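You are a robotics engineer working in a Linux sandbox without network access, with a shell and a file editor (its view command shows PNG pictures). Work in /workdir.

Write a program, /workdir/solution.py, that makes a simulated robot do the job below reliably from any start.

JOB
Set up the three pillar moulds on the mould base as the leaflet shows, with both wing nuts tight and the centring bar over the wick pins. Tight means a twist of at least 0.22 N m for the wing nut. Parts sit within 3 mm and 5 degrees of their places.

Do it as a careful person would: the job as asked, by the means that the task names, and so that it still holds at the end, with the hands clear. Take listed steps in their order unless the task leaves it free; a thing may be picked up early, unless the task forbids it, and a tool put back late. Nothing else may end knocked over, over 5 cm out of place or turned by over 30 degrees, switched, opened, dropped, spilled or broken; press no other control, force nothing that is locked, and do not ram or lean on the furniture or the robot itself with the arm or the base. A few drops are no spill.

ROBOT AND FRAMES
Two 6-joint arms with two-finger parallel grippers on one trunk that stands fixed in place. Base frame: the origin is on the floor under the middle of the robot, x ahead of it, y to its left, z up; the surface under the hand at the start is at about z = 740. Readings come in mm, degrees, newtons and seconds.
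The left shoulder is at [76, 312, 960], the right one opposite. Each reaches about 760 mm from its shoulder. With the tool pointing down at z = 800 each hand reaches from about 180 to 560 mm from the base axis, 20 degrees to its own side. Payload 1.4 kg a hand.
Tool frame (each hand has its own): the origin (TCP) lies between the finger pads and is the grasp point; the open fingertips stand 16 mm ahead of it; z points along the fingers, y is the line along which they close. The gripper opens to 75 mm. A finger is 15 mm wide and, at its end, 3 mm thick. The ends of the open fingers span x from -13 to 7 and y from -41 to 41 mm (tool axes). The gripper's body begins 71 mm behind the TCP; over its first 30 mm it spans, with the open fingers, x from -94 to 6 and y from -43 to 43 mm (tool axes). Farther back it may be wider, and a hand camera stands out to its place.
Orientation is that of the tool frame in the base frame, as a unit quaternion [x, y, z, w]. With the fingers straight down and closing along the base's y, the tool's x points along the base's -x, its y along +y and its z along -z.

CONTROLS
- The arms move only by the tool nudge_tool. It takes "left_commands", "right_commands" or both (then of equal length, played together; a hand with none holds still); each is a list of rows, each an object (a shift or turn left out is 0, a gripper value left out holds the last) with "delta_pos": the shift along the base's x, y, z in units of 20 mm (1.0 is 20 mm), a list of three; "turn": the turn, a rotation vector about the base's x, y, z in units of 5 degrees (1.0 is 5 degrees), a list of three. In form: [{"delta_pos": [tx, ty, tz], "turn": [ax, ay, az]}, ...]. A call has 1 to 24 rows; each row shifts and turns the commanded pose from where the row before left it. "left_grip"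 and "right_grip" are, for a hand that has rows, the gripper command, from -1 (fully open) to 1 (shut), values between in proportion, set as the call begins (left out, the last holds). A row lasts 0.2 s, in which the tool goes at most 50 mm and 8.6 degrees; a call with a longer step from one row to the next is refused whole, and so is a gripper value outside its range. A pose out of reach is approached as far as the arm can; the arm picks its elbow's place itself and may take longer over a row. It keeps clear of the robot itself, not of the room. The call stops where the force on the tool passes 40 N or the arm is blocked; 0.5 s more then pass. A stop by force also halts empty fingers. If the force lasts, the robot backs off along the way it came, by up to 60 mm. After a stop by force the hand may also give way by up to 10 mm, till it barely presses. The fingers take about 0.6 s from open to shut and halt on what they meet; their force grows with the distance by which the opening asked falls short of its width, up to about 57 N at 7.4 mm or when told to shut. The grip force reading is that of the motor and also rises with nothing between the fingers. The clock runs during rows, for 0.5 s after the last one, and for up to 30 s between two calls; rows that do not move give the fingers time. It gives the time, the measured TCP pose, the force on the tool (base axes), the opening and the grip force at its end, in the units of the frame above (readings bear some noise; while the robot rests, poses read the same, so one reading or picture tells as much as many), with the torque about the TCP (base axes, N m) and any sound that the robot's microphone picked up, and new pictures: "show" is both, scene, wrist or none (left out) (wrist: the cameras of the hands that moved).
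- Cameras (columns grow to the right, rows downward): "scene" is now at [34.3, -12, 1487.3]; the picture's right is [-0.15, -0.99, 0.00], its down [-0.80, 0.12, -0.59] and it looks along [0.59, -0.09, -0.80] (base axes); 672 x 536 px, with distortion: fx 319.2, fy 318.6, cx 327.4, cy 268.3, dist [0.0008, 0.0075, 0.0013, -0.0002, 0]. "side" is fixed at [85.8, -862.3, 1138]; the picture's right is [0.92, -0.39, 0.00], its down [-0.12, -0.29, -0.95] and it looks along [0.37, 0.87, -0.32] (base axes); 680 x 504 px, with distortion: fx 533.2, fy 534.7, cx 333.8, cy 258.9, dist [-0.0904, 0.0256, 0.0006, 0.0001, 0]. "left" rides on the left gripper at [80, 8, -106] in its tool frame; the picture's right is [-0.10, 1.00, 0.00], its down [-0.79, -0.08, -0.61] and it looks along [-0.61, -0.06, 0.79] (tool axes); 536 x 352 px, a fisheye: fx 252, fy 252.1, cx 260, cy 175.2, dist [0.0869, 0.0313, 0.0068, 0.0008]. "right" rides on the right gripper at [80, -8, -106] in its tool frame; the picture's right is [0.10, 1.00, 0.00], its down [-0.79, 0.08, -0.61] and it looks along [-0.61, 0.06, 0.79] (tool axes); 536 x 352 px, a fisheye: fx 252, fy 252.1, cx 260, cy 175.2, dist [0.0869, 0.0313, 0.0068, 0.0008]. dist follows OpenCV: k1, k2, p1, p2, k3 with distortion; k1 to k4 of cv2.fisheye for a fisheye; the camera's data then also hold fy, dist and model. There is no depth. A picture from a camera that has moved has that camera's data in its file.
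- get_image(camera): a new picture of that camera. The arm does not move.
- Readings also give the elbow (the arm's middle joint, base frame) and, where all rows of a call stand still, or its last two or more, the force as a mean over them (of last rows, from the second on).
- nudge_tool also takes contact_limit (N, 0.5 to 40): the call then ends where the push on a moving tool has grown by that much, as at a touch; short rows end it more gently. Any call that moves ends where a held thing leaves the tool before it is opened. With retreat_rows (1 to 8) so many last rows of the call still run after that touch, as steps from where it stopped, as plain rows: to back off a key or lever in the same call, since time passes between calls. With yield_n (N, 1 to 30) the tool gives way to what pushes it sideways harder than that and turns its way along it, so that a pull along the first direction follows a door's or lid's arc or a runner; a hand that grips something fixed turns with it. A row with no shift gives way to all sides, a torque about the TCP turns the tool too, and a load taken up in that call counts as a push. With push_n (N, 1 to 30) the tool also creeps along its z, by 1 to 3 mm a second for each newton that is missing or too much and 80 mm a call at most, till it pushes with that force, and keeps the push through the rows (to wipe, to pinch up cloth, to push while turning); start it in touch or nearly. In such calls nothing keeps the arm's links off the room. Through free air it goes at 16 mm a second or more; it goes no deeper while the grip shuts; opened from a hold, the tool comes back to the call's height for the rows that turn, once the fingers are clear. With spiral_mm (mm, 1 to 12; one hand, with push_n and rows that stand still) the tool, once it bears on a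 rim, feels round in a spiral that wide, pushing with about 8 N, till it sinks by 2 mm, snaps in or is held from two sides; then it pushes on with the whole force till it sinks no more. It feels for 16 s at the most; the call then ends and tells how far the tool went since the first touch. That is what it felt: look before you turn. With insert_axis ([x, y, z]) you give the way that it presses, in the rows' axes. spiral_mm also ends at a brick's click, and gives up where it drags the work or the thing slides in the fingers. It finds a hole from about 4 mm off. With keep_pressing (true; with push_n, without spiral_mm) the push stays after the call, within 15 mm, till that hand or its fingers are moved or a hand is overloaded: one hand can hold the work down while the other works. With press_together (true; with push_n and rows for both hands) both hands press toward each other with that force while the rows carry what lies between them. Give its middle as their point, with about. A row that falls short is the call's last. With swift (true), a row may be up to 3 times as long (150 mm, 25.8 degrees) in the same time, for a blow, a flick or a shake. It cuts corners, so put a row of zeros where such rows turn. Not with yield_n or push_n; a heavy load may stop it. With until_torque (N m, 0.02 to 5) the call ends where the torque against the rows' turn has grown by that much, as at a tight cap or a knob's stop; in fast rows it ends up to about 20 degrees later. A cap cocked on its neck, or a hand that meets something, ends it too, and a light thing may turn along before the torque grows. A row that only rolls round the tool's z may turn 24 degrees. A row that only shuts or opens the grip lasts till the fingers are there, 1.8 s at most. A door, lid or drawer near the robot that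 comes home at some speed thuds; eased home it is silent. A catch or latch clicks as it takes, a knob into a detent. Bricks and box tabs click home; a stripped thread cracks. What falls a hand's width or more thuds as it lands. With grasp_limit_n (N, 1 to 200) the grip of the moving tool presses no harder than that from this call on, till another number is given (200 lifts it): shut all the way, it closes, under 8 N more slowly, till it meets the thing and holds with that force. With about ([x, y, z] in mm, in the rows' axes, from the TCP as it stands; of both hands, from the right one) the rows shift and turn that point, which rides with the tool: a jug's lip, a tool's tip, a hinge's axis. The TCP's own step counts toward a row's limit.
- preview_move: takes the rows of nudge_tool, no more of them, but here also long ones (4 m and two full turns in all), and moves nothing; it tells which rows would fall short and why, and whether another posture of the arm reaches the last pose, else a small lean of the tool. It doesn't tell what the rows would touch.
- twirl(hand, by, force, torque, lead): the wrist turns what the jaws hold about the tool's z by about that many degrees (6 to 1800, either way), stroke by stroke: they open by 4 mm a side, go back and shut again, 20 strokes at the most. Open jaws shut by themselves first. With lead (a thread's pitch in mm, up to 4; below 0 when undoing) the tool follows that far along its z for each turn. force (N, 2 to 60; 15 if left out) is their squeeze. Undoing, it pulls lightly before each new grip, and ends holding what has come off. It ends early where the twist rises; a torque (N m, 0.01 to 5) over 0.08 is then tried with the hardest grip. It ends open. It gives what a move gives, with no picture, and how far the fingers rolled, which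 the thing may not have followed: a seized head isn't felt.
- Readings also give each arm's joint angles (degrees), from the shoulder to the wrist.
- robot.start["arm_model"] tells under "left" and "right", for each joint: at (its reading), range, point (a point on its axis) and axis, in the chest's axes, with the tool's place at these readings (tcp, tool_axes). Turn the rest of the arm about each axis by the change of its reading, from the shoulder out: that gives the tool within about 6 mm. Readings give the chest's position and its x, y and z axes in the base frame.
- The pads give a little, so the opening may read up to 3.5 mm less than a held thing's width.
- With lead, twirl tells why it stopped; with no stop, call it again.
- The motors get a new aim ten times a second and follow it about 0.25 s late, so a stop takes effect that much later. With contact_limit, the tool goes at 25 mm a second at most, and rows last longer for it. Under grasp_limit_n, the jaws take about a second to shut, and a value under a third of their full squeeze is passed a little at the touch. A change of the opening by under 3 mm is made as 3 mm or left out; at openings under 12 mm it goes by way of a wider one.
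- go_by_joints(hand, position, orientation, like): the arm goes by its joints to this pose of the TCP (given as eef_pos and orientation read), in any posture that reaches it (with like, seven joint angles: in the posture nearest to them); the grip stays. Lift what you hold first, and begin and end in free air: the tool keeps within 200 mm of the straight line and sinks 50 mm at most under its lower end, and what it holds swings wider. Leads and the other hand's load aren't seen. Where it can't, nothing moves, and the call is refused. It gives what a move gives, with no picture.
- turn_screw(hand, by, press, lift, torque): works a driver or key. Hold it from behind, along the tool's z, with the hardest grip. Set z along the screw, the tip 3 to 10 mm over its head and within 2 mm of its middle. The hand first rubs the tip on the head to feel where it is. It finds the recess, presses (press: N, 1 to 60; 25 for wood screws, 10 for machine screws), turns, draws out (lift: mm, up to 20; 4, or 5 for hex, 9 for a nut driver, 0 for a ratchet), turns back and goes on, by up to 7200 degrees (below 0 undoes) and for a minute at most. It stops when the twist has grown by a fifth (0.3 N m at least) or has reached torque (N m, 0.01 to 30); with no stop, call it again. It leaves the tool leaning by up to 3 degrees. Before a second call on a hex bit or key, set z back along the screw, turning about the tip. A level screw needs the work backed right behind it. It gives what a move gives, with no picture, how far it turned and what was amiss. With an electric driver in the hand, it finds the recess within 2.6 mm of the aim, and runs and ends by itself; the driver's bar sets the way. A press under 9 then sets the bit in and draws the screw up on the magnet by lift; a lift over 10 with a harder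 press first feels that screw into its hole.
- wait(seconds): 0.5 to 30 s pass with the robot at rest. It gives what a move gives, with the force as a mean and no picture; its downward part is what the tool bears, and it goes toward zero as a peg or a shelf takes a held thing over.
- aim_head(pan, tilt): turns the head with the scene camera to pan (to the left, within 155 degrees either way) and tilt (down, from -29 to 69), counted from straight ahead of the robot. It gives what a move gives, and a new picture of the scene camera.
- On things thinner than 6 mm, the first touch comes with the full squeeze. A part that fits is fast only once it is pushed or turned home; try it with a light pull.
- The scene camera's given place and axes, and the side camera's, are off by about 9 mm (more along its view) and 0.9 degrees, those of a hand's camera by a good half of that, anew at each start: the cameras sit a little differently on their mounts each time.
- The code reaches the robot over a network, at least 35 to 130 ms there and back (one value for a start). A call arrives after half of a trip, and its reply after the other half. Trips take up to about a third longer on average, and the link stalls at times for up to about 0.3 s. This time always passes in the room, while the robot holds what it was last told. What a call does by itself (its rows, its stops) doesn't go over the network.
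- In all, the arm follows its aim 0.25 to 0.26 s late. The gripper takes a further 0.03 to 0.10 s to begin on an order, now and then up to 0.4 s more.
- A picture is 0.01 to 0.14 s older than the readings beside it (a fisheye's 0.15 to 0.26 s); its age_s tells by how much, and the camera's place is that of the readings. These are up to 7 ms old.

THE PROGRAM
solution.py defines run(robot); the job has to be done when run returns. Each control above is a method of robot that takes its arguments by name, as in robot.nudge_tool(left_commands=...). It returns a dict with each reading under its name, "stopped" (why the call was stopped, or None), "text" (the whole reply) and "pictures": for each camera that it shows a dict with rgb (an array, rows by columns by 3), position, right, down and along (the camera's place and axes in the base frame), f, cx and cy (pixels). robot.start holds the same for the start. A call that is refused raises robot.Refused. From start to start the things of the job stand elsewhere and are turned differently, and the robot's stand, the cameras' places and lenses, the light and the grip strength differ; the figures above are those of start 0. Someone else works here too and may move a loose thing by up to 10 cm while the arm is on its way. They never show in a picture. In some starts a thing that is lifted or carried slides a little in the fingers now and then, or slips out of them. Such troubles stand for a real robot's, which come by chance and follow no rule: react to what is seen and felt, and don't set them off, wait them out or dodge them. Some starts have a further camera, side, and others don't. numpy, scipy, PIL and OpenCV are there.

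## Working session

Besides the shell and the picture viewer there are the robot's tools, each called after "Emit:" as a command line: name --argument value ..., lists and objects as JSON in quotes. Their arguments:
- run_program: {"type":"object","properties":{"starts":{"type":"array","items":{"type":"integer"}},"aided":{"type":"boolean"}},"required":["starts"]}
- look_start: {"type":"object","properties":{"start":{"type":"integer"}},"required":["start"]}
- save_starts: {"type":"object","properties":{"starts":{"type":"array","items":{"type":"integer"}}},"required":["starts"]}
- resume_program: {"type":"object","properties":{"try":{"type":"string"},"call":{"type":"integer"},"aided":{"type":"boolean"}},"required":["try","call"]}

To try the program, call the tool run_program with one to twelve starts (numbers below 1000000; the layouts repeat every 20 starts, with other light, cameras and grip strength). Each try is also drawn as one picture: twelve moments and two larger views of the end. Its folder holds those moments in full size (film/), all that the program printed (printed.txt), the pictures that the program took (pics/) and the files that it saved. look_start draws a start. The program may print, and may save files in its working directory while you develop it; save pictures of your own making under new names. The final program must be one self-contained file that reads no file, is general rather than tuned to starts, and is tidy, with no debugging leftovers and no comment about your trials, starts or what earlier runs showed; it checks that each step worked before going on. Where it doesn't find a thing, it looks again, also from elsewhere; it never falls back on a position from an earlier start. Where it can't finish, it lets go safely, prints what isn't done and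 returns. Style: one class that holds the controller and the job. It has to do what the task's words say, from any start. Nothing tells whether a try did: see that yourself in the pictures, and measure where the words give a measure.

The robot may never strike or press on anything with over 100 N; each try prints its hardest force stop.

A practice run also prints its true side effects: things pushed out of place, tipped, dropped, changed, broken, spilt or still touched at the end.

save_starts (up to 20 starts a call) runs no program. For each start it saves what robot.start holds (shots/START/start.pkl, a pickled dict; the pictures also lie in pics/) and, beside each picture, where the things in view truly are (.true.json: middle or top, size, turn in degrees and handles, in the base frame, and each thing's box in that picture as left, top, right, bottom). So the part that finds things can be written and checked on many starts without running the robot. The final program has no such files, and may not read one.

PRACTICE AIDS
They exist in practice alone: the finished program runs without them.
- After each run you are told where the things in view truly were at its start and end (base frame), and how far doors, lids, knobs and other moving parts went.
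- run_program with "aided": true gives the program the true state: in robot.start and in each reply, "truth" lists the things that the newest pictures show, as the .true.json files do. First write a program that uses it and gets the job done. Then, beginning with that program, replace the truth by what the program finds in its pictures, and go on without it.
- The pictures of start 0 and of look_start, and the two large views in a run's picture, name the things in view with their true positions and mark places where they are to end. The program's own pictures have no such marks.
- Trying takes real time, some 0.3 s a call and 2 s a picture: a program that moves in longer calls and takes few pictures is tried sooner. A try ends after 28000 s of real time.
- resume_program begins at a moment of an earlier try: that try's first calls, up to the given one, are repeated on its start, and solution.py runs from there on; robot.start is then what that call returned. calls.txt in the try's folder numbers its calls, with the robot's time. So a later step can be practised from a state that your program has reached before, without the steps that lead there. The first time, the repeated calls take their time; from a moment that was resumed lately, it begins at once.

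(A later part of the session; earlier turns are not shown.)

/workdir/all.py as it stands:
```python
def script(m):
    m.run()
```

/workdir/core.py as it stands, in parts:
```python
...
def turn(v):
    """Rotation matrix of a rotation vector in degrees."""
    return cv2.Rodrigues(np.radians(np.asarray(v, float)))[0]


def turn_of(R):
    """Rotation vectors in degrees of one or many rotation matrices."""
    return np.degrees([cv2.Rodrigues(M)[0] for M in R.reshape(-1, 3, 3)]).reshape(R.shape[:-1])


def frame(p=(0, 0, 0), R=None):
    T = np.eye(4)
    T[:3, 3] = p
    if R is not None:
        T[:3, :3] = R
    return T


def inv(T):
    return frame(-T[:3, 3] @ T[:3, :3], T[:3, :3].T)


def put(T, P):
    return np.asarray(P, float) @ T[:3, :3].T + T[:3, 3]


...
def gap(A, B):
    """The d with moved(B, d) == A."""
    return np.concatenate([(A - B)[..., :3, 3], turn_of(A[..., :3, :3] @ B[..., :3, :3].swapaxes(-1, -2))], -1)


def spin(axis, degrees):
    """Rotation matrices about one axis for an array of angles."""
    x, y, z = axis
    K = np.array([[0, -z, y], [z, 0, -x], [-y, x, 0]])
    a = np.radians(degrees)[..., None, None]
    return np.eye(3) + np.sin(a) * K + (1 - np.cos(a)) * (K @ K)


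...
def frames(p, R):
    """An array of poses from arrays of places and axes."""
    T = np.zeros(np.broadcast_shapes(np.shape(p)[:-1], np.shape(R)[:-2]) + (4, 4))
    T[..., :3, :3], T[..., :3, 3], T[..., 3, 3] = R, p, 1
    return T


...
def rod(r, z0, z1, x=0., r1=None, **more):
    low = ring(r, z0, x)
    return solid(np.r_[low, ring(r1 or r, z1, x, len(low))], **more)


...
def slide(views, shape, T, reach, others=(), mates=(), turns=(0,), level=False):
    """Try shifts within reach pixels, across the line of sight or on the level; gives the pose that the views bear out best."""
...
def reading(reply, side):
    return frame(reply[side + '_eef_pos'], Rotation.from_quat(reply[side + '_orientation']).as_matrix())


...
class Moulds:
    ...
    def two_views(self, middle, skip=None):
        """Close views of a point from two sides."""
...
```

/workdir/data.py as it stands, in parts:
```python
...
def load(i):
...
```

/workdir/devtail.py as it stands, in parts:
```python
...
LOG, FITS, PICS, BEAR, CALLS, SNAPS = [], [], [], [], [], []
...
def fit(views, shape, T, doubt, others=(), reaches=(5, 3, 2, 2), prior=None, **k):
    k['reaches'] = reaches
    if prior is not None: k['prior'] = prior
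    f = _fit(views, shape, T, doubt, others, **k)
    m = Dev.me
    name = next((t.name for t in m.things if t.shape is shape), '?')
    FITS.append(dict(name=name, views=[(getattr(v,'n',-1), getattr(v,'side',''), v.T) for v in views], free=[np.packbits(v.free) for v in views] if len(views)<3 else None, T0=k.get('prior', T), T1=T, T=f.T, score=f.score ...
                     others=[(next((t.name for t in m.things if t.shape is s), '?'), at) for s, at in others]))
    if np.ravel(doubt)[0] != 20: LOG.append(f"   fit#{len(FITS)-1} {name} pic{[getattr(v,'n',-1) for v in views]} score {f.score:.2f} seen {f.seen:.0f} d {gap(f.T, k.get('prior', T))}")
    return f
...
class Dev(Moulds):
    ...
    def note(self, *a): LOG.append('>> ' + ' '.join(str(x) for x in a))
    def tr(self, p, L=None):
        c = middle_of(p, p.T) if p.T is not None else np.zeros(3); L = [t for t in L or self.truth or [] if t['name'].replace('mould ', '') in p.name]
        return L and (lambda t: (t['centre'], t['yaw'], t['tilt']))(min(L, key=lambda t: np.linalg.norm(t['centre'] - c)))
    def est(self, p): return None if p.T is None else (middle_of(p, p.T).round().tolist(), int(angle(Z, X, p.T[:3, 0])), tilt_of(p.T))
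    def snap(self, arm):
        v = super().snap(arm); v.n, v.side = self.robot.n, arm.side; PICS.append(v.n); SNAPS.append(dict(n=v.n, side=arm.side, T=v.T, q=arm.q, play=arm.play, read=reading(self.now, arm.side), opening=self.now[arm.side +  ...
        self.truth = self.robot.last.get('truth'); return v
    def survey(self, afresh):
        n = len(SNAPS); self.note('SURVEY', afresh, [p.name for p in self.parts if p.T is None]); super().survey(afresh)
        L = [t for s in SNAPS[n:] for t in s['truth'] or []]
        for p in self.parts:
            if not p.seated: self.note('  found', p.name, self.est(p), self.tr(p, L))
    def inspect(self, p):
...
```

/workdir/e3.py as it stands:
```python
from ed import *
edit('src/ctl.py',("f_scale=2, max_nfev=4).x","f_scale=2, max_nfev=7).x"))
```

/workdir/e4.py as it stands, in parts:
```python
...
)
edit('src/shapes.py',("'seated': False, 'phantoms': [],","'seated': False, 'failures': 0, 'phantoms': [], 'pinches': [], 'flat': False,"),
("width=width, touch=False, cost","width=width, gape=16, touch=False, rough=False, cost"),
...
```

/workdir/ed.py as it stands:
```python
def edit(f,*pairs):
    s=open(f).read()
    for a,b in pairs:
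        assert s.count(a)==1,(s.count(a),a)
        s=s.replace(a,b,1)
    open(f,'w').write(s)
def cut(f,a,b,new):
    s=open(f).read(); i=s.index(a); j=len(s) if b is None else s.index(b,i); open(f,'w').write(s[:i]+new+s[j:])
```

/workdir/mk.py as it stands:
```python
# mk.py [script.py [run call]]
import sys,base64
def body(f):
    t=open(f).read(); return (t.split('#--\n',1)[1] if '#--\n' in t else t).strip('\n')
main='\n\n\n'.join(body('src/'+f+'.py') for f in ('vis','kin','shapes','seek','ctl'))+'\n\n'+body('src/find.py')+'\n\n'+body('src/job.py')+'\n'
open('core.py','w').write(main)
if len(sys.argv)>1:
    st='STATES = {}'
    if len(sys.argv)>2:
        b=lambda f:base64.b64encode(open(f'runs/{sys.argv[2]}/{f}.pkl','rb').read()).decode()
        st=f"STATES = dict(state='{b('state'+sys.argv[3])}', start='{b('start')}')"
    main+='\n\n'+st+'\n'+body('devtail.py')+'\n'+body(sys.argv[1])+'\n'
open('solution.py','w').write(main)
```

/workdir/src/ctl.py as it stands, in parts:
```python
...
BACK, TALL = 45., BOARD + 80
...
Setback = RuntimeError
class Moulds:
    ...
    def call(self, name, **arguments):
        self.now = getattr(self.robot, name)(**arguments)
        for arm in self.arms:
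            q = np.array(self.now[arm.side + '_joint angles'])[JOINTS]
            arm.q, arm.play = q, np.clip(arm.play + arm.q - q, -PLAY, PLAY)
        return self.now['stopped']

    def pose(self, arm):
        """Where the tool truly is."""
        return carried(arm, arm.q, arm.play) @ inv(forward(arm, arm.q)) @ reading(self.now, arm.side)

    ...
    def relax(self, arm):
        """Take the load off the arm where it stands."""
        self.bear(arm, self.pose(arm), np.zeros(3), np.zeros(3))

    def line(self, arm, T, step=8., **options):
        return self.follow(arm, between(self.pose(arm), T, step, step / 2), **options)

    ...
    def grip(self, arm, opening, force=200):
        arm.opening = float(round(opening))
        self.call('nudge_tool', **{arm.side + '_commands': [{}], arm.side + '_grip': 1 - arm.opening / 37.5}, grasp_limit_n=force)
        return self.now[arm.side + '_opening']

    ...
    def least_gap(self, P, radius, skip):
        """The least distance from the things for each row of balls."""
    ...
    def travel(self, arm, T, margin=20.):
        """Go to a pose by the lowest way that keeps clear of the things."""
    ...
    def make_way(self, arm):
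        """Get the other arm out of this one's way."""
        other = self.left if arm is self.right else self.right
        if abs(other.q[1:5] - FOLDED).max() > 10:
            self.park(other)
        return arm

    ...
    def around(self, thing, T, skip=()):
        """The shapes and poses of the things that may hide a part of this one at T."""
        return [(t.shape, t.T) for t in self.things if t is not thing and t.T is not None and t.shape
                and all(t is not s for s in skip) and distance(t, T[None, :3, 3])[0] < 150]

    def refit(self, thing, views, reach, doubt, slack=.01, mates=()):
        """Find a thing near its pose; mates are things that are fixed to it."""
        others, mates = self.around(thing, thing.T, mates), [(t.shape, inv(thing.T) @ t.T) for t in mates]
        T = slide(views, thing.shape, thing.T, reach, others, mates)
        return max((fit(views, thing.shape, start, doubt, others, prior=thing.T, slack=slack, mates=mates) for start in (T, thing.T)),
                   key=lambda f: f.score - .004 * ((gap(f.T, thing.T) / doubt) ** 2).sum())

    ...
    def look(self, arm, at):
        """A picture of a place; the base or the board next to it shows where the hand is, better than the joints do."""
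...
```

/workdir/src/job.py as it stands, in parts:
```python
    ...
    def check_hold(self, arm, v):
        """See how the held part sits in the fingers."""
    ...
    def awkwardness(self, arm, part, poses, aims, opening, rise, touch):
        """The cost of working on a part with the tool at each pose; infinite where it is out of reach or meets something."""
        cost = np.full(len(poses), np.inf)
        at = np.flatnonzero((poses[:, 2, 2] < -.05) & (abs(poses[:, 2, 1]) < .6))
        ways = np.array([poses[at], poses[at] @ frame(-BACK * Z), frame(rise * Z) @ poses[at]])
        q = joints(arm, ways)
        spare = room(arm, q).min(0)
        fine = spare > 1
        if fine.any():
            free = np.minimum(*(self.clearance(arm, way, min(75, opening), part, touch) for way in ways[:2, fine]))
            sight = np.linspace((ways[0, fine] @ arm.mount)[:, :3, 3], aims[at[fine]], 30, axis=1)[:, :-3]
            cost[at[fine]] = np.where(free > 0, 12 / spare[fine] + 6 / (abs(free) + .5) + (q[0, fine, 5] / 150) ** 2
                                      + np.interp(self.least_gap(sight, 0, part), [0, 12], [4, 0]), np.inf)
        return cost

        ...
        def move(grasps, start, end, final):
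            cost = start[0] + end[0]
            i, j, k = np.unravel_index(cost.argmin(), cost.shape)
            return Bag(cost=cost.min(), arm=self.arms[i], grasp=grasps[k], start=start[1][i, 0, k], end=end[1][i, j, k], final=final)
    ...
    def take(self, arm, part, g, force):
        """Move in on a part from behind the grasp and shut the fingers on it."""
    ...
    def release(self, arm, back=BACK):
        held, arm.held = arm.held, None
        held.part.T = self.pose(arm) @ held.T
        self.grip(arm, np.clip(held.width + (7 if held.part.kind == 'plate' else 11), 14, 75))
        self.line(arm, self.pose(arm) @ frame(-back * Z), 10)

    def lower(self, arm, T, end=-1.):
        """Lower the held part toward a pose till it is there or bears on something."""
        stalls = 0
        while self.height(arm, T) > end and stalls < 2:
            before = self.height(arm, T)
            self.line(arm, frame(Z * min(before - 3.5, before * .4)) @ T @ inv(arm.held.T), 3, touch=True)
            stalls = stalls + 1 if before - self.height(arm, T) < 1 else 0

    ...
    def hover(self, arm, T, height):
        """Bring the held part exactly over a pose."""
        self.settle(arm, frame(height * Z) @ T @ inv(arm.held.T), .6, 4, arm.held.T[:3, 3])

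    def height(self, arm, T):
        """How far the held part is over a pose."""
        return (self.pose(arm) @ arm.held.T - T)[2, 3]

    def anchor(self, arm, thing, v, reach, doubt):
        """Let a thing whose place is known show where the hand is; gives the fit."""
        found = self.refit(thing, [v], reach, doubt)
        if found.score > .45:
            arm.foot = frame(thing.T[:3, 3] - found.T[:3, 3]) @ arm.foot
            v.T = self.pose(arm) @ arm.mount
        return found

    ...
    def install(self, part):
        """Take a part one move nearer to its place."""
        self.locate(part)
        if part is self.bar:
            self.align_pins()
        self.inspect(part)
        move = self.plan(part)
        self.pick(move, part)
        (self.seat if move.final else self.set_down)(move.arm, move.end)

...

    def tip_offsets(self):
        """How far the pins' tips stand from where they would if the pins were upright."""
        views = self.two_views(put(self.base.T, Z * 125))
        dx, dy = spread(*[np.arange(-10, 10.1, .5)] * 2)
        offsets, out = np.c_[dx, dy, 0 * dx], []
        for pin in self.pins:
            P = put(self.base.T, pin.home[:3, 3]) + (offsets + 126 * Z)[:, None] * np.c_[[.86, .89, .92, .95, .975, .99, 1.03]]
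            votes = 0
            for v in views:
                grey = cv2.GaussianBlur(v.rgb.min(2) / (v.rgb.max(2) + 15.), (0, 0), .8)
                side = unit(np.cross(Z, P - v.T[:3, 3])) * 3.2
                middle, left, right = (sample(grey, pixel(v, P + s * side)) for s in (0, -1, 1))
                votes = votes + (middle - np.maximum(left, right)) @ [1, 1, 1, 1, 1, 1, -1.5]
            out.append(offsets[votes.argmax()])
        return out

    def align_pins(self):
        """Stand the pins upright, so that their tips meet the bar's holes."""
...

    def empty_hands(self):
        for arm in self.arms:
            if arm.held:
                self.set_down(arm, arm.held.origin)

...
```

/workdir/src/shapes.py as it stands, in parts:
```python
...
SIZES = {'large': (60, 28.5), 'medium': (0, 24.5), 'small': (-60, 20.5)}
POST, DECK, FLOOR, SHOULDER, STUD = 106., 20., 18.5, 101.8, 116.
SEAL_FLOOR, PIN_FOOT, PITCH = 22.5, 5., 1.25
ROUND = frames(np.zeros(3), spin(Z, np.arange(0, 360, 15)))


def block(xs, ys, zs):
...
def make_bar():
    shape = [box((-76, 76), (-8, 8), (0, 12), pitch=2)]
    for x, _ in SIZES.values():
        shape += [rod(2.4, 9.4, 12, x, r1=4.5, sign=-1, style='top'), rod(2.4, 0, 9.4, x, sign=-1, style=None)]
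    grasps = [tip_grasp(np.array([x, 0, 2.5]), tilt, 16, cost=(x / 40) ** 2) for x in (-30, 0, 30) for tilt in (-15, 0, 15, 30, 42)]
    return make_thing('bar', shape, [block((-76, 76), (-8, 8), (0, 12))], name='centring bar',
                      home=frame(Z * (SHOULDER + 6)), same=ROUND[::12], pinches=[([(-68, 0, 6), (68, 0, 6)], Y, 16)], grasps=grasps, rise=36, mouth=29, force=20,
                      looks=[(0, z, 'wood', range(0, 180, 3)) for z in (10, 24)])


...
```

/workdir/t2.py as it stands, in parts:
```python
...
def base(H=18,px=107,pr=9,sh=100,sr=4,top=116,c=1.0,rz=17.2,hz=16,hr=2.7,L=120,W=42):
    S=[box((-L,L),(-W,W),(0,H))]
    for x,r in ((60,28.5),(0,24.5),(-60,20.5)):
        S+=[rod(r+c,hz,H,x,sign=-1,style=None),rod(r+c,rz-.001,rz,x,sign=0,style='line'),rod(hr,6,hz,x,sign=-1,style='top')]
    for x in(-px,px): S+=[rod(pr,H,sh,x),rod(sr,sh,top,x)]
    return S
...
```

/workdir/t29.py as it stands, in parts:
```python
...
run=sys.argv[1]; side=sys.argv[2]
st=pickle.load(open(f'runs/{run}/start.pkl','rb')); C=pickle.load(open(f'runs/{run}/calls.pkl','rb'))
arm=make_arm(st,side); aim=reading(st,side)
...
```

```bash
cd /workdir && ls runs | tail -12 && ls runs/032_start13 | head -30 && ls runs/032_start13/pics | head -8 && cat runs/032_start13/pics/$(ls runs/032_start13/pics | grep json | sed -n 8p) && grep -n "MARK" runs/032_start13/log.txt && cat fv.py mont.py pins.py
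```

```text
032_start0
032_start1
032_start11
032_start13
032_start17
032_start2
032_start3
032_start4
032_start6
032_start8
033_start3
034_start3
calls.pkl
calls.txt
film
film.png
fits.pkl
log.txt
picnums.pkl
pics
printed.txt
snaps.pkl
solution.py
start.pkl
state1076.pkl
state126.pkl
state1282.pkl
state165.pkl
state227.pkl
state271.pkl
state316.pkl
state356.pkl
state458.pkl
state512.pkl
state574.pkl
state611.pkl
state68.pkl
state698.pkl
state790.pkl
state931.pkl
000_left.json
000_left.png
000_right.json
000_right.png
000_scene.json
000_scene.png
000_side.json
000_side.png
{"position": [313.2, 316.9, 1083.9], "right": [0.8525, 0.4954, 0.1664], "down": [0.3967, -0.8208, 0.4111], "along": [0.3403, -0.2845, -0.8962], "f": 252.0, "cx": 260.0, "cy": 175.2, "fy": 252.1, "dist": [0.0869, 0.0313, 0.0068, 0.0008], "model": "fisheye", "age_s": 0.154}39:== MARK calibrated call 68 t 184.1
308:== MARK large seal call 126 t 311.0
393:== MARK medium seal call 165 t 382.2
557:== MARK small seal call 227 t 497.4
644:== MARK large wick pin call 271 t 570.0
731:== MARK medium wick pin call 316 t 635.9
812:== MARK small wick pin call 356 t 698.3
1015:== MARK large tube call 458 t 855.6
1127:== MARK medium tube call 512 t 943.1
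1254:== MARK small tube call 574 t 1058.6
1329:== MARK clamp plate call 611 t 1114.3
1514:== MARK wing nut call 698 t 1257.0
1701:== MARK wing nut call 790 t 1417.8
1887:== MARK wing nut call 931 t 1704.8
2077:== MARK wing nut call 1076 t 2003.8
2373:== MARK centring bar call 1282 t 2327.4
# fv.py run cols size fitindex... [w=whole picture] : overlays of logged fits (green = fitted, yellow = prior)
import sys,glob,re,os; sys.path.insert(0,'src'); from dev import *
import importlib.util
def load_run(run, src=None):
    spec=importlib.util.spec_from_file_location('S',src or f'runs/{run}/solution.py'); S=importlib.util.module_from_spec(spec); spec.loader.exec_module(S)
    F=pickle.load(open(f'runs/{run}/fits.pkl','rb')); st=pickle.load(open(f'runs/{run}/start.pkl','rb'))
    calls=[int(l.split()[0]) for l in open(f'runs/{run}/calls.txt') if l.strip().endswith('get_image') or 'get_image' in l]
    fs=sorted((f for f in glob.glob(f'runs/{run}/pics/*.png') if not os.path.basename(f).startswith('000') and 'scene' not in f and 'side' not in f),key=lambda f:int(os.path.basename(f).split('_')[0]))
    files=dict(zip(calls[::-1],fs[::-1]))
    if os.path.exists(f'runs/{run}/picnums.pkl'): files=dict(zip(pickle.load(open(f'runs/{run}/picnums.pkl','rb'))[::-1],fs[::-1]))
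    for p in st['pictures'].values(): p['rgb']=np.full((352,536,3),100,np.uint8)
    m=S.Moulds(Bag(start=st)); S.Dev.me=m
    def view(n,side,T):
        v=S.make_view({**st['pictures'][side],'rgb':cv2.imread(files[n])[...,::-1].copy()}); v.T=T; return v
    return S,m,F,view
if __name__=='__main__':
    S,m,F,view=load_run(sys.argv[1]); shape=lambda n:next(t.shape for t in m.things if t.name==n); ims=[]
    for a in sys.argv[4:]:
        f=F[int(a.rstrip('wpn'))]
        for j,(n,side,T) in enumerate(f['views']):
            v=view(n,side,T); v.free=np.unpackbits(f['free'][j]).reshape(v.free.shape) if 'free' in f else v.free; ot=[(shape(k),at) for k,at in f['others'] if k!='?']
            it=[(shape(f['name']),f['T'],ot)]+([(shape(f['name']),f['T0'],ot)] if 'p' in a else [])
            if 'n' in a:
                uv=outline(v,*it[0]).uv; ims.append(draw(v,[],crop=[*((uv.min(0)+uv.max(0))/2),max(np.ptp(uv,axis=0))/2+12],size=int(sys.argv[3]),text=a))
            else: ims.append(draw(v,it,crop=None if 'w' in a else True,size=int(sys.argv[3]),s=int(sys.argv[3])/536,text=f"{a} {f['score']:.2f}"))
    grid(ims,int(sys.argv[2]))
import sys
from PIL import Image, ImageDraw
def mont(files,out,cols=3,scale=1.0,rot=False,crop=None):
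    ims=[Image.open(f).convert('RGB') for f in files]
    if crop: ims=[i.crop(crop) for i in ims]
    if rot: ims=[i.rotate(180) for i in ims]
    w=int(max(i.width for i in ims)*scale);h=int(max(i.height for i in ims)*scale)
    W=Image.new('RGB',(w*cols,h*((len(ims)+cols-1)//cols)))
    for k,i in enumerate(ims):
        j=i.resize((int(i.width*scale),int(i.height*scale)),Image.BICUBIC)
        ImageDraw.Draw(j).text((3,3),files[k].split('/')[-1],fill=(255,255,0))
        W.paste(j,((k%cols)*w,(k//cols)*h))
    W.save(out)
if __name__=='__main__':
    a=sys.argv[1:]
    o={};fs=[]
    for x in a:
        if '=' in x: k,v=x.split('='); o[k]=eval(v)
        else: fs.append(x)
    mont(fs[1:],fs[0],**o)
import sys,pickle,re,numpy as np
for run in sys.argv[1:]:
    S=pickle.load(open(f'runs/{run}/snaps.pkl','rb')); marks=[(int(m[2]),m[1]) for m in re.finditer(r'MARK (.*) call (\d+)',open(f'runs/{run}/log.txt').read())]
    last=None; print(run); out=[]
    for s in S:
        T=s['truth'] or []; b=[t for t in T if t['name']=='mould base']
        if not b: continue
        b=b[0]; a=np.radians(b['yaw']); row=[]
        for x,n in ((60,'large'),(0,'medium'),(-60,'small')):
            c=np.array(b['centre'][:2])+x*np.array([np.cos(a),np.sin(a)])
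            p=[t for t in T if t['name']=='wick pin' and np.linalg.norm(t['centre'][:2]-c)<8 and t['centre'][2]<815]
            row.append(p and (p[0]['tilt'],*(p[0]['centre'][:2]-c).round().astype(int).tolist()))
        if all(row[:1]) and (last is None or any(r and (not l or r[0]!=l[0]) for r,l in zip(row,last))):
            last=[r or l for r,l in zip(row,last or row)]; st=next((m[1] for m in marks if m[0]>=s['n']),'end')
            out.append(f"{s['n']} {st.split()[0][0]}{st.split()[-1][:3]} "+' '.join('%d(%d,%d)'%r if r else '-' for r in row))
    print(' | '.join(out))
```

```bash
cd /workdir && cat src/dev.py; sed -n 2077,2373p runs/032_start13/log.txt | grep -E ">>" | cut -c1-260 | head -50
```

```text
>> TIPS [ 1.  -1.5] [ 1.5 -0.5] [-4.5  3. ] [([292.0, -124.0, 808.0], 4), ([326.0, -75.0, 808.0], 0), ([357.0, -24.0, 808.0], 1)]
>> TIPS [ 1. -2.] [ 1.5 -0.5] [-3. -1.] [([293.0, -126.0, 808.0], 2), ([326.0, -75.0, 808.0], 0), ([357.0, -24.0, 808.0], 1)]
>> TIPS [ 0.  -2.5] [ 0.5 -1.5] [-5.  -2.5] [([292.0, -126.0, 808.0], 3), ([326.0, -75.0, 808.0], 0), ([357.0, -24.0, 808.0], 0)]
>> TIPS [-1.  0.] [-1.5 -0.5] [ 3.5 -1.5] [([292.0, -126.0, 808.0], 3), ([326.0, -75.0, 808.0], 0), ([358.0, -24.0, 808.0], 0)]
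>> INSPECT centring bar ([307.0, -489.0, 751.0], 27, 7) ([310.0, -487.0, 751.0], 27.0, 7)
>> PLAN centring bar right cost 4.9 final True grasp 2 [ 306.9 -488.7  744.9] [324.2 -77.3 848.6] tilts 19 15 0
>> hover [ 0.   0.5 40.4  0.1 -0.1 -0.1] [-0.2, -0.9, 0.5]
>> HOLD [-0.3  0.3 -1.1 -0.3  0.1 -0.7] ([323.0, -79.0, 898.0], 59, 1) ([327.0, -74.0, 896.0], 59.0, 0)
>> hover [-0.2  0.  32.4 -0.   0.3 -0.2] [0.2, 0.8, -1.0]
>> HOLD [-0.1  0.2 -1.4 -0.3  0.2 -0.7] ([324.0, -77.0, 886.0], 58, 1) ([327.0, -72.0, 884.0], 58.0, 1)
>> hover [ 0.  -0.4 31.6  0.1 -0.3 -0.1] [0.9, -0.1, 0.7]
>> lower [ 1.9  3.5 12.7  1.  -0.7  0.2] [-1.8, 0.2, 15.2]
>> press [ 0.4  3.7 14.4  0.  -0.9  0.3] [0.8, 0.0, 0.5]
>> PUSH False [ 1.3  3.5 14.5  0.3 -1.1  0. ] [0.8, 0.0, 0.5]
>>   is ([328.0, -70.0, 862.0], 58.0, 12)
>> hover [ 0.3 -0.5 34.3 -0.2 -0.   0.2] [-0.6, 0.6, 0.8]
>> HOLD [-0.1  0.2 -1.4 -0.3  0.2 -0.7] ([324.0, -77.0, 889.0], 58, 1) ([327.0, -73.0, 882.0], 58.0, 13)
>> hover [ 1.5  0.6 31.3  0.2 -0.4 -0.2] [-1.2, -0.7, -1.1]
>> lower [ 2.7  1.7 12.8  0.7 -0.8 -0.4] [-2.7, -0.7, 15.2]
>> press [-0.   1.1 14.4  0.3  0.3 -0.3] [1.1, 1.5, 0.6]
>> PUSH False [ 0.2  1.1 14.3  0.5  0.2 -0.3] [1.1, 1.5, 0.6]
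>>   is ([327.0, -72.0, 863.0], 58.0, 12)
>> hover [-0.4 -0.9 34.9 -0.3 -0.3  0.1] [-0.4, 0.5, 0.2]
>> HOLD [-0.1  0.2 -1.4 -0.3  0.2 -0.7] ([323.0, -78.0, 890.0], 58, 1) ([326.0, -74.0, 883.0], 58.0, 14)
>> hover [-0.3 -0.7 31.6  0.3 -0.  -0.1] [0.6, 0.4, -0.3]
>> lower [ 1.7  1.7 13.1  0.6 -0.8 -0. ] [-1.0, -1.5, 15.8]
>> press [ 0.3 -0.8 14.1  0.1  0.3  0. ] [0.1, 0.3, 0.7]
>> PUSH False [ 0.7 -0.5 14.   0.4  0.1  0.1] [0.1, 0.3, 0.7]
>>   is ([329.0, -74.0, 863.0], 58.0, 12)
>> hover [ 0.1 -0.3 32.7 -0.2 -0.  -0. ] [-0.3, 0.4, 0.5]
>> HOLD [-0.1  0.2 -1.4 -0.3  0.2 -0.7] ([324.0, -78.0, 887.0], 58, 1) ([327.0, -74.0, 882.0], 58.0, 12)
>> hover [-1.1  0.3 31.4 -0.1  0.3  0.1] [-0.9, -0.7, 0.0]
>> lower [0.4 0.1 2.3 0.1 0.1 0.2] [1.2, 0.4, 14.5]
>> press [ 1.2  1.1  4.2 -0.3 -0.5  0.3] [-1.0, -0.3, 0.8]
>> PUSH True [ 1.7  1.4  4.2 -0.1 -0.9  0.1] [-1.0, -0.3, 0.8]
>>   is ([330.0, -69.0, 867.0], 58.0, 12)
>> SEAT centring bar True ([324.0, -77.0, 855.0], 58, 0) ([331.0, -68.0, 866.0], 58.0, 11)cat: src/dev.py: No such file or directory
```

```bash
cd /workdir && cat > rest.py <<'E'
import sys,pickle,json,glob,os,numpy as np
sys.path.insert(0,'src'); from vis import *
for run in sys.argv[1:]:
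    S=pickle.load(open(f'runs/{run}/snaps.pkl','rb'))
    fs=sorted((f for f in glob.glob(f'runs/{run}/pics/*.json') if not os.path.basename(f).startswith('000') and 'scene' not in f and 'side' not in f and 'true' not in f),key=lambda f:int(os.path.basename(f).split('_')[0]))
    d=[]
    for s,f in zip(S[::-1],fs[::-1]):
        j=json.load(open(f)); g=[80,8 if s['side']=='left' else -8,-106]
        d.append((s['n'],put(inv(s['read']),j['position']),s['q'][2],s['side']))
    out=[]
    for side in ('left','right'):
        e=[x for x in d if x[3]==side]; med=np.median([x[1] for x in e],0)
        out+=[(np.linalg.norm(x[1]-med),x[2],x[0]) for x in e]
    a=np.array(out); print(run,len(a),np.percentile(a[:,0],[50,75,90,97,100]).round(2),[(round(x,1),int(e),int(n)) for x,e,n in sorted(out)[::-1][:8]])
E
python rest.py 032_start13 032_start3 032_start4 032_start8
```

```text
032_start13 217 [0.4  0.59 0.87 1.22 1.42] [(np.float64(1.4), 103, 66), (np.float64(1.4), 138, 62), (np.float64(1.4), 137, 685), (np.float64(1.3), 103, 192), (np.float64(1.2), 70, 45), (np.float64(1.2), 89, 58), (np.float64(1.2), 86, 1146), (np.float64(1.2), 126, 50)]
032_start3 176 [0.47 0.72 0.99 1.27 2.24] [(np.float64(2.2), 73, 205), (np.float64(1.4), 75, 770), (np.float64(1.4), 120, 61), (np.float64(1.3), 35, 544), (np.float64(1.3), 84, 871), (np.float64(1.3), 64, 716), (np.float64(1.3), 55, 541), (np.float64(1.2), 81, 720)]
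032_start4 164 [0.41 0.72 0.97 1.15 1.54] [(np.float64(1.5), 101, 45), (np.float64(1.3), 113, 570), (np.float64(1.3), 68, 552), (np.float64(1.2), 106, 52), (np.float64(1.2), 123, 54), (np.float64(1.1), 111, 636), (np.float64(1.1), 105, 87), (np.float64(1.1), 73, 50)]
032_start8 149 [0.47 0.69 0.89 1.06 1.12] [(np.float64(1.1), 112, 496), (np.float64(1.1), 127, 515), (np.float64(1.1), 118, 485), (np.float64(1.1), 149, 559), (np.float64(1.1), 113, 67), (np.float64(1.0), 96, 45), (np.float64(1.0), 107, 53), (np.float64(1.0), 118, 233)]
```

```bash
cd /workdir && cat > rest2.py <<'E'
import sys,pickle,json,glob,os,numpy as np
sys.path.insert(0,'src'); from kin import *
np.set_printoptions(precision=2,suppress=True,linewidth=200)
run=sys.argv[1]
C=pickle.load(open(f'runs/{run}/calls.pkl','rb'))
for a,b in zip(C,C[1:]):
    if b[1]=='wait':
        print(a[0],b[0],[gap(reading(b[3],s),reading(a[3],s)) for s in ('left','right')])
S=pickle.load(open(f'runs/{run}/snaps.pkl','rb'))
fs=sorted((f for f in glob.glob(f'runs/{run}/pics/*.json') if not os.path.basename(f).startswith('000') and 'scene' not in f and 'side' not in f and 'true' not in f),key=lambda f:int(os.path.basename(f).split('_')[0]))
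for s,f in list(zip(S[::-1],fs[::-1]))[:24]:
    j=json.load(open(f)); print(s['n'],s['side'],put(inv(s['read']),j['position']),turn_of((s['read'][:3,:3].T@np.array([j['right'],j['down'],j['along']]).T)),j['age_s'])
E
python rest2.py 032_start13
```

```text
67 68 [array([0., 0., 0., 0., 0., 0.]), array([ 0. ,  0. , -0.1,  0. ,  0. ,  0. ])]
124 126 [array([ 0.1 ,  0.  ,  0.1 , -0.07, -0.09,  0.  ]), array([0., 0., 0., 0., 0., 0.])]
163 165 [array([0., 0., 0., 0., 0., 0.]), array([ 0. , -0.1,  0. ,  0. ,  0. ,  0. ])]
225 227 [array([ 0. , -0.1,  0. ,  0. ,  0. ,  0. ]), array([-0.1,  0. ,  0. ,  0. ,  0. ,  0. ])]
269 271 [array([0., 0., 0., 0., 0., 0.]), array([0., 0., 0., 0., 0., 0.])]
314 316 [array([ 0.1, -0.1,  0.1,  0. ,  0. ,  0. ]), array([0., 0., 0., 0., 0., 0.])]
354 356 [array([0. , 0. , 0.1, 0. , 0. , 0. ]), array([0., 0., 0., 0., 0., 0.])]
456 458 [array([0., 0., 0., 0., 0., 0.]), array([0. , 0. , 0.1, 0. , 0. , 0. ])]
510 512 [array([0. , 0.1, 0. , 0. , 0. , 0. ]), array([0., 0., 0., 0., 0., 0.])]
572 574 [array([0.1, 0. , 0. , 0. , 0. , 0. ]), array([0.1, 0. , 0. , 0. , 0. , 0. ])]
609 611 [array([0., 0., 0., 0., 0., 0.]), array([0., 0., 0., 0., 0., 0.])]
696 698 [array([0., 0., 0., 0., 0., 0.]), array([0., 0., 0., 0., 0., 0.])]
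788 790 [array([0., 0., 0., 0., 0., 0.]), array([0. , 0.1, 0. , 0. , 0. , 0. ])]
930 931 [array([0., 0., 0., 0., 0., 0.]), array([0.1, 0.1, 0. , 0. , 0. , 0. ])]
1075 1076 [array([0.1, 0. , 0. , 0. , 0. , 0. ]), array([0., 0., 0., 0., 0., 0.])]
1280 1282 [array([0., 0., 0., 0., 0., 0.]), array([0. , 0. , 0.1, 0. , 0. , 0. ])]
1281 right [  79.12   -7.45 -106.88] [-30.62 -27.69  80.94] 0.25
1278 right [  78.81   -7.32 -106.78] [-30.58 -27.69  81.07] 0.233
1264 right [  79.39   -7.57 -106.81] [-30.62 -27.69  80.98] 0.253
1259 right [  79.1    -7.11 -106.66] [-30.63 -27.77  81.  ] 0.253
1247 right [  79.21   -7.1  -107.03] [-30.58 -27.7   81.01] 0.232
1242 right [  78.82   -7.28 -106.73] [-30.57 -27.71  80.96] 0.242
1230 right [  78.81   -7.08 -106.53] [-30.59 -27.75  81.  ] 0.234
1225 right [  78.82   -7.47 -106.88] [-30.57 -27.74  81.02] 0.223
1215 right [  79.49   -6.63 -106.57] [-30.56 -27.75  80.92] 0.236
1211 right [  78.79   -7.26 -106.72] [-30.59 -27.69  80.97] 0.244
1200 right [  79.45   -6.54 -106.92] [-30.58 -27.72  81.04] 0.226
1197 right [  78.96   -6.97 -106.72] [-30.56 -27.66  80.94] 0.227
1195 right [  79.77   -7.62 -107.11] [-30.54 -27.67  81.02] 0.246
1183 right [  79.53   -7.13 -106.68] [-30.6  -27.75  81.02] 0.24
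1180 right [  78.6    -8.07 -107.11] [-30.58 -27.62  81.01] 0.246
1178 right [  79.1    -6.88 -106.78] [-30.55 -27.73  80.98] 0.251
1164 right [  79.34   -7.13 -106.97] [-30.67 -27.74  80.89] 0.248
1149 right [  78.92   -7.28 -106.8 ] [-30.65 -27.57  80.98] 0.246
1146 right [  80.33   -7.57 -106.78] [-30.64 -27.72  81.06] 0.226
1144 right [  79.15   -7.05 -106.69] [-30.65 -27.68  81.  ] 0.254
1130 right [  79.6    -7.24 -107.04] [-30.59 -27.78  81.03] 0.248
1118 right [  79.04   -7.02 -106.63] [-30.55 -27.75  81.02] 0.223
1115 right [  79.68   -7.28 -107.25] [-30.58 -27.65  81.02] 0.239
1113 right [  78.93   -7.31 -106.84] [-30.71 -27.62  80.98] 0.233
```

```bash
cd /workdir && cp -r src src_old5 && cat > e1.py <<'E'
from ed import *
edit('src/ctl.py',
('''    def snap(self, arm):
        v = make_view''','''    def snap(self, arm):
        """A picture of the hand's camera, taken when the arm has stopped swinging."""
        for _ in range(20):
            before = reading(self.now, arm.side)
            self.call('wait', seconds=.5)
            if np.linalg.norm(gap(reading(self.now, arm.side), before)) < .6:
                break
        v = make_view'''))
edit('src/shapes.py',
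("ROUND = frames(np.zeros(3), spin(Z, np.arange(0, 360, 15)))\n","ROUND = frames(np.zeros(3), spin(Z, np.arange(0, 360, 15)))\nPIN_TIP = [rod(2, -22, 0, pitch=1.5)]\n"),
("grasps=grasps, rise=36, mouth=29, force=20,","grasps=grasps, rise=36, force=200, give=[1.5, .3, 1.2, .7, 5, .7],"))
edit('src/job.py',
('''                                      + np.interp(self.least_gap(sight, 0, part), [0, 12], [4, 0]), np.inf)''',
'''                                      + np.interp(q[0, fine, 2], [28, 45], [6, 0])
                                      + np.interp(self.least_gap(sight, 0, part), [0, 12], [4, 0]), np.inf)'''),
('''        if part is self.bar:
            self.align_pins()
''',''),
("(self.seat if move.final else self.set_down)(move.arm, move.end)","(self.set_down if not move.final else self.seat_bar if part is self.bar else self.seat)(move.arm, move.end)"))
cut('src/job.py','    def tip_offsets(self):','    def empty_hands(self):','''    def tips(self, views):
        """Where the views show the tips of the pins, which lean in their holes."""
        found = []
        for pin in self.pins:
            top = frame(put(pin.T, 126 * Z))
            others = self.around(pin, top)
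            T = slide(views, PIN_TIP, top, 18, others, level=True)
            found.append(fit(views, PIN_TIP, T, [3, 3, 2, 2, 2, 1], others, (3, 2, 2), slack=.3).T[:3, 3])
        return np.array(found)

    def slip_on(self, arm, T):
        """Slip the held bar over the pins at a slant, one by one, each following it to the next one's tip."""
        held, views = arm.held, []
        for side in (-1, 1):
            self.travel(arm, T @ frame([0, 55 * side, 42]) @ inv(held.T), 10)
            views.append(self.snap(arm) if views else self.look(arm, T[:3, 3]))
            self.check_hold(arm, views[-1])
        tips = put(inv(T), self.tips(views))
        tips = tips[np.argsort(-tips[:, 0])]
        tips[:, 2] = tips[:, 2].mean()
        for tip, x in zip(tips, (60, 0, -60)):
            over = T @ frame(tip, turn(5 * Y)) @ frame(-x * X)
            if x > 0:
                self.hover(arm, over, 12)
            self.hover(arm, over, 2.2)
            self.line(arm, frame(-3 * Z) @ over @ inv(held.T), 2, touch=True)
        over = T @ frame(tips[2])
        for depth, slant in (8, 2.5), (13, 0):
            self.line(arm, over @ frame(-depth * Z, turn(slant * Y)) @ frame(60 * X) @ inv(held.T), 2, touch=True)
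            if self.height(arm, over) > 4 - depth:
                return False
        self.hover(arm, T, 5)
        self.lower(arm, T)
        self.relax(arm)
        self.check_hold(arm, self.look(arm, T[:3, 3]))
        return abs(put(inv(T) @ self.bar.T, [60 * X, -60 * X])[:, 2]).max() < 5

    def seat_bar(self, arm, T):
        """Put the held bar over the pins, and shift it till it stands in the middle."""
        bar, g = self.bar, min(self.bar.grasps, key=lambda g: np.linalg.norm(gap(inv(g.T), arm.held.T)))
        for _ in range(5):
            if self.slip_on(arm, T):
                break
            self.relax(arm)
            self.line(arm, frame(32 * Z) @ self.pose(arm), 4)
        else:
            raise Setback('it does not go over the pins')
        for _ in range(4):
            self.release(arm)
            views = self.two_views(T[:3, 3], bar)
            bar.T = T
            found = self.refit(bar, views, 12, [4, 4, 3, 3, 3, 3], .3)
            bar.T = found.T
            miss = put(inv(T) @ bar.T, [60 * X, -60 * X]) - [60 * X, -60 * X]
            if found.score < .35 or abs(miss[:, 2]).max() > 3 or abs(put(inv(bar.T), self.tips(views))[:, 1]).max() > 6:
                break
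            bar.seated = np.linalg.norm(miss[:, :2], axis=1).max() < 2
            if bar.seated:
                return
            self.make_way(arm)
            self.grip(arm, g.width + g.gape)
            self.travel(arm, bar.T @ g.T @ frame(-BACK * Z))
            self.anchor(arm, bar, self.look(arm, T[:3, 3]), 6, [2, 2, .5, .3, .3, 1])
            self.take(arm, bar, g, bar.force)
            self.hover(arm, T, 1)
        raise Setback('it does not sit in its place')

''')
edit('devtail.py',
('''    def tip_offsets(self):
        r = super().tip_offsets(); self.note('TIPS', *[o[:2] for o in r], [(t['centre'], t['tilt']) for t in self.truth or [] if t['name'] == 'wick pin']); return r
''','''    def tips(self, views):
        r = super().tips(views); b = next((t for t in self.truth or [] if t['name'] == 'mould base'), None); L = [t for t in self.truth or [] if t['name'] == 'wick pin']
        true = b and sorted((put(inv(frame(b['centre'], turn(Z * b['yaw']))), t['centre'])[:2].round(1).tolist(), t['tilt']) for t in L)[::-1]
        self.note('TIPS', *put(inv(self.base.T), r) - [[x, 0, 131] for x in (60, 0, -60)], 'true mid', true); return r
    def slip_on(self, arm, T):
        r = super().slip_on(arm, T); self.miss(f'SLIP {r}', arm, T); self.note('  is', self.rel(self.bar)); return r
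    def rel(self, p):
        b = next((t for t in self.robot.last.get('truth') or self.truth or [] if t['name'] == 'mould base'), None); t = self.tr(p, self.robot.last.get('truth'))
        return b and t and (put(inv(frame([*b['centre'][:2], 740], turn(Z * b['yaw']))), t[0]), t[1] - b['yaw'], t[2])
    def seat_bar(self, arm, T):
        try: super().seat_bar(arm, T)
        finally: self.note('SEAT bar', self.bar.seated, self.bar.T is not None and gap(inv(self.base.T) @ self.bar.T, self.bar.home), self.rel(self.bar))
'''),
("if t.shape is shape), '?')\n    FITS","if t.shape is shape), 'tip')\n    FITS"))
edit('fv.py',("shape=lambda n:next(t.shape for t in m.things if t.name==n)","shape=lambda n:S.PIN_TIP if n=='tip' else next(t.shape for t in m.things if t.name==n)"))
E
python e1.py && python mk.py all.py 032_start13 1076 && python -c "import solution"; ls dev.py; grep -n "" runs/032_start13/calls.txt | sed -n 1074,1079p
```

```text
dev.py
1074:1074 2001.0 s nudge_tool
1075:1075 2002.7 s nudge_tool
1076:1076 2003.8 s wait
1077:1077 2008.7 s nudge_tool
1078:1078 2013.1 s nudge_tool
1079:1079 2013.2 s get_image
```

```bash
cd /workdir && cat > e2.py <<'E'
from ed import *
cut('src/job.py','''        for tip, x in zip(tips, (60, 0, -60)):''','''        self.hover(arm, T, 5)''','''        stages = [(pin, depth, 5) for pin in range(3) for depth in (-2.2, -2, 3)] + [(2, 8, 2.5), (2, 13, 0)]
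        for pin, depth, slant in [(0, -12, 5), *stages]:
            goal = T @ frame(tips[pin] - depth * Z, turn(slant * Y)) @ frame(-HOLES[pin])
            self.line(arm, goal @ inv(held.T), 3, touch=True)
            if depth > 0 and (put(self.pose(arm) @ held.T, HOLES) - put(goal, HOLES))[:, 2].max() > 2.5:
                return False
''')
edit('src/job.py',("put(inv(T) @ self.bar.T, [60 * X, -60 * X])","put(inv(T) @ self.bar.T, HOLES)"),("put(inv(T) @ bar.T, [60 * X, -60 * X]) - [60 * X, -60 * X]","put(inv(T) @ bar.T, HOLES) - HOLES"))
edit('src/shapes.py',("POST, DECK,","HOLES = np.array([x * X for x, _ in SIZES.values()])\nPOST, DECK,"))
edit('devtail.py',('''    def slip_on(self, arm, T):
        r = super().slip_on(arm, T);''','''    def line(self, arm, T, step=8., **k):
        r = super().line(arm, T, step, **k)
        if arm.held and arm.held.part is self.bar and step == 3: self.note('  bar', gap(self.pose(arm) @ arm.held.T, T @ arm.held.T), self.now[arm.side + '_force'], self.rel(self.bar))
        return r
    def slip_on(self, arm, T):
        r = super().slip_on(arm, T);'''))
E
python e2.py && python mk.py all.py 032_start13 1076 && python -c "import solution"
```

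```text
(no output)
```

Emit:
resume_program --try "032_start13" --call 1076 --aided true

```text
start 13: the program ran to its end; ended at 2616 s after 302 calls; force stops 0; side effects: none; picture: runs/035_start13/film.png
truly, at the start (base frame, mm): mould base middle [326.0, -75.0, 798.0], turned 59.0 degrees; small seal middle [311.0, 320.0, 755.0], turned -93.0 degrees; wick pin middle [450.0, 307.0, 814.0], turned -87.0 degrees; small mould tube middle [551.0, 276.0, 757.0], turned 93.0 degrees; medium seal middle [244.0, 215.0, 755.0], turned -126.0 degrees; wick pin middle [454.0, 238.0, 814.0], turned -87.0 degrees; medium mould tube middle [399.0, 291.0, 789.0], turned -170.0 degrees; large seal middle [238.0, 299.0, 755.0], turned 114.0 degrees; wick pin middle [457.0, 168.0, 814.0], turned -87.0 degrees; large mould tube middle [359.0, 156.0, 789.0], turned 180.0 degrees; clamp plate middle [360.0, -371.0, 761.0], turned 0.0 degrees; centring bar middle [309.0, -486.0, 751.0], turned 28.0 degrees; wing nut middle [259.0, -278.0, 755.0], turned -28.0 degrees; wing nut middle [429.0, -224.0, 748.0], turned -167.0 degrees; black bag middle [90.0, 816.0, 949.0], its own corners [[-42.0, 620.0, 948.0], [221.0, 620.0, 951.0], [221.0, 1020.0, 948.0], [-42.0, 1020.0, 948.0]], 100% lying open; clamp board middle [360.0, -345.0, 749.0], turned -90.0 degrees
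truly, at the end (base frame, mm): mould base middle [326.0, -75.0, 798.0], turned 59.0 degrees; small seal middle [295.0, -126.0, 765.0], turned -112.0 degrees; wick pin middle [295.0, -125.0, 808.0], turned -121.0 degrees; small mould tube middle [294.0, -126.0, 803.0], turned 94.0 degrees; medium seal middle [326.0, -75.0, 765.0], turned -134.0 degrees; wick pin middle [327.0, -74.0, 808.0], turned -116.0 degrees; medium mould tube middle [326.0, -74.0, 803.0], turned 107.0 degrees; large seal middle [357.0, -23.0, 765.0], turned -5.0 degrees; wick pin middle [358.0, -23.0, 808.0], turned -116.0 degrees; large mould tube middle [357.0, -24.0, 803.0], turned 148.0 degrees; clamp plate middle [326.0, -74.0, 846.0], turned 58.0 degrees; centring bar middle [327.0, -73.0, 855.0], turned 58.0 degrees; wing nut middle [271.0, -165.0, 859.0], turned -30.0 degrees; wing nut middle [382.0, 15.0, 859.0], turned -28.0 degrees; seal board middle [362.0, 234.0, 755.0], turned -87.0 degrees; clamp board middle [361.0, -345.0, 749.0], turned -90.0 degrees
centring bar: it does not sit in its place
centring bar: no grasp is in reach
centring bar: things are not where they were
centring bar: no grasp is in reach
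centring bar: no grasp is in reach
centring bar: no grasp is in reach
centring bar: no grasp is in reach
centring bar: no grasp is in reach
centring bar: no grasp is in reach
centring bar: no grasp is in reach
centring bar: things are not where they were
centring bar: no grasp is in reach
Cannot go on: the centring bar could not be set up
Not done: centring bar not in place
calls 1378 real 474
```

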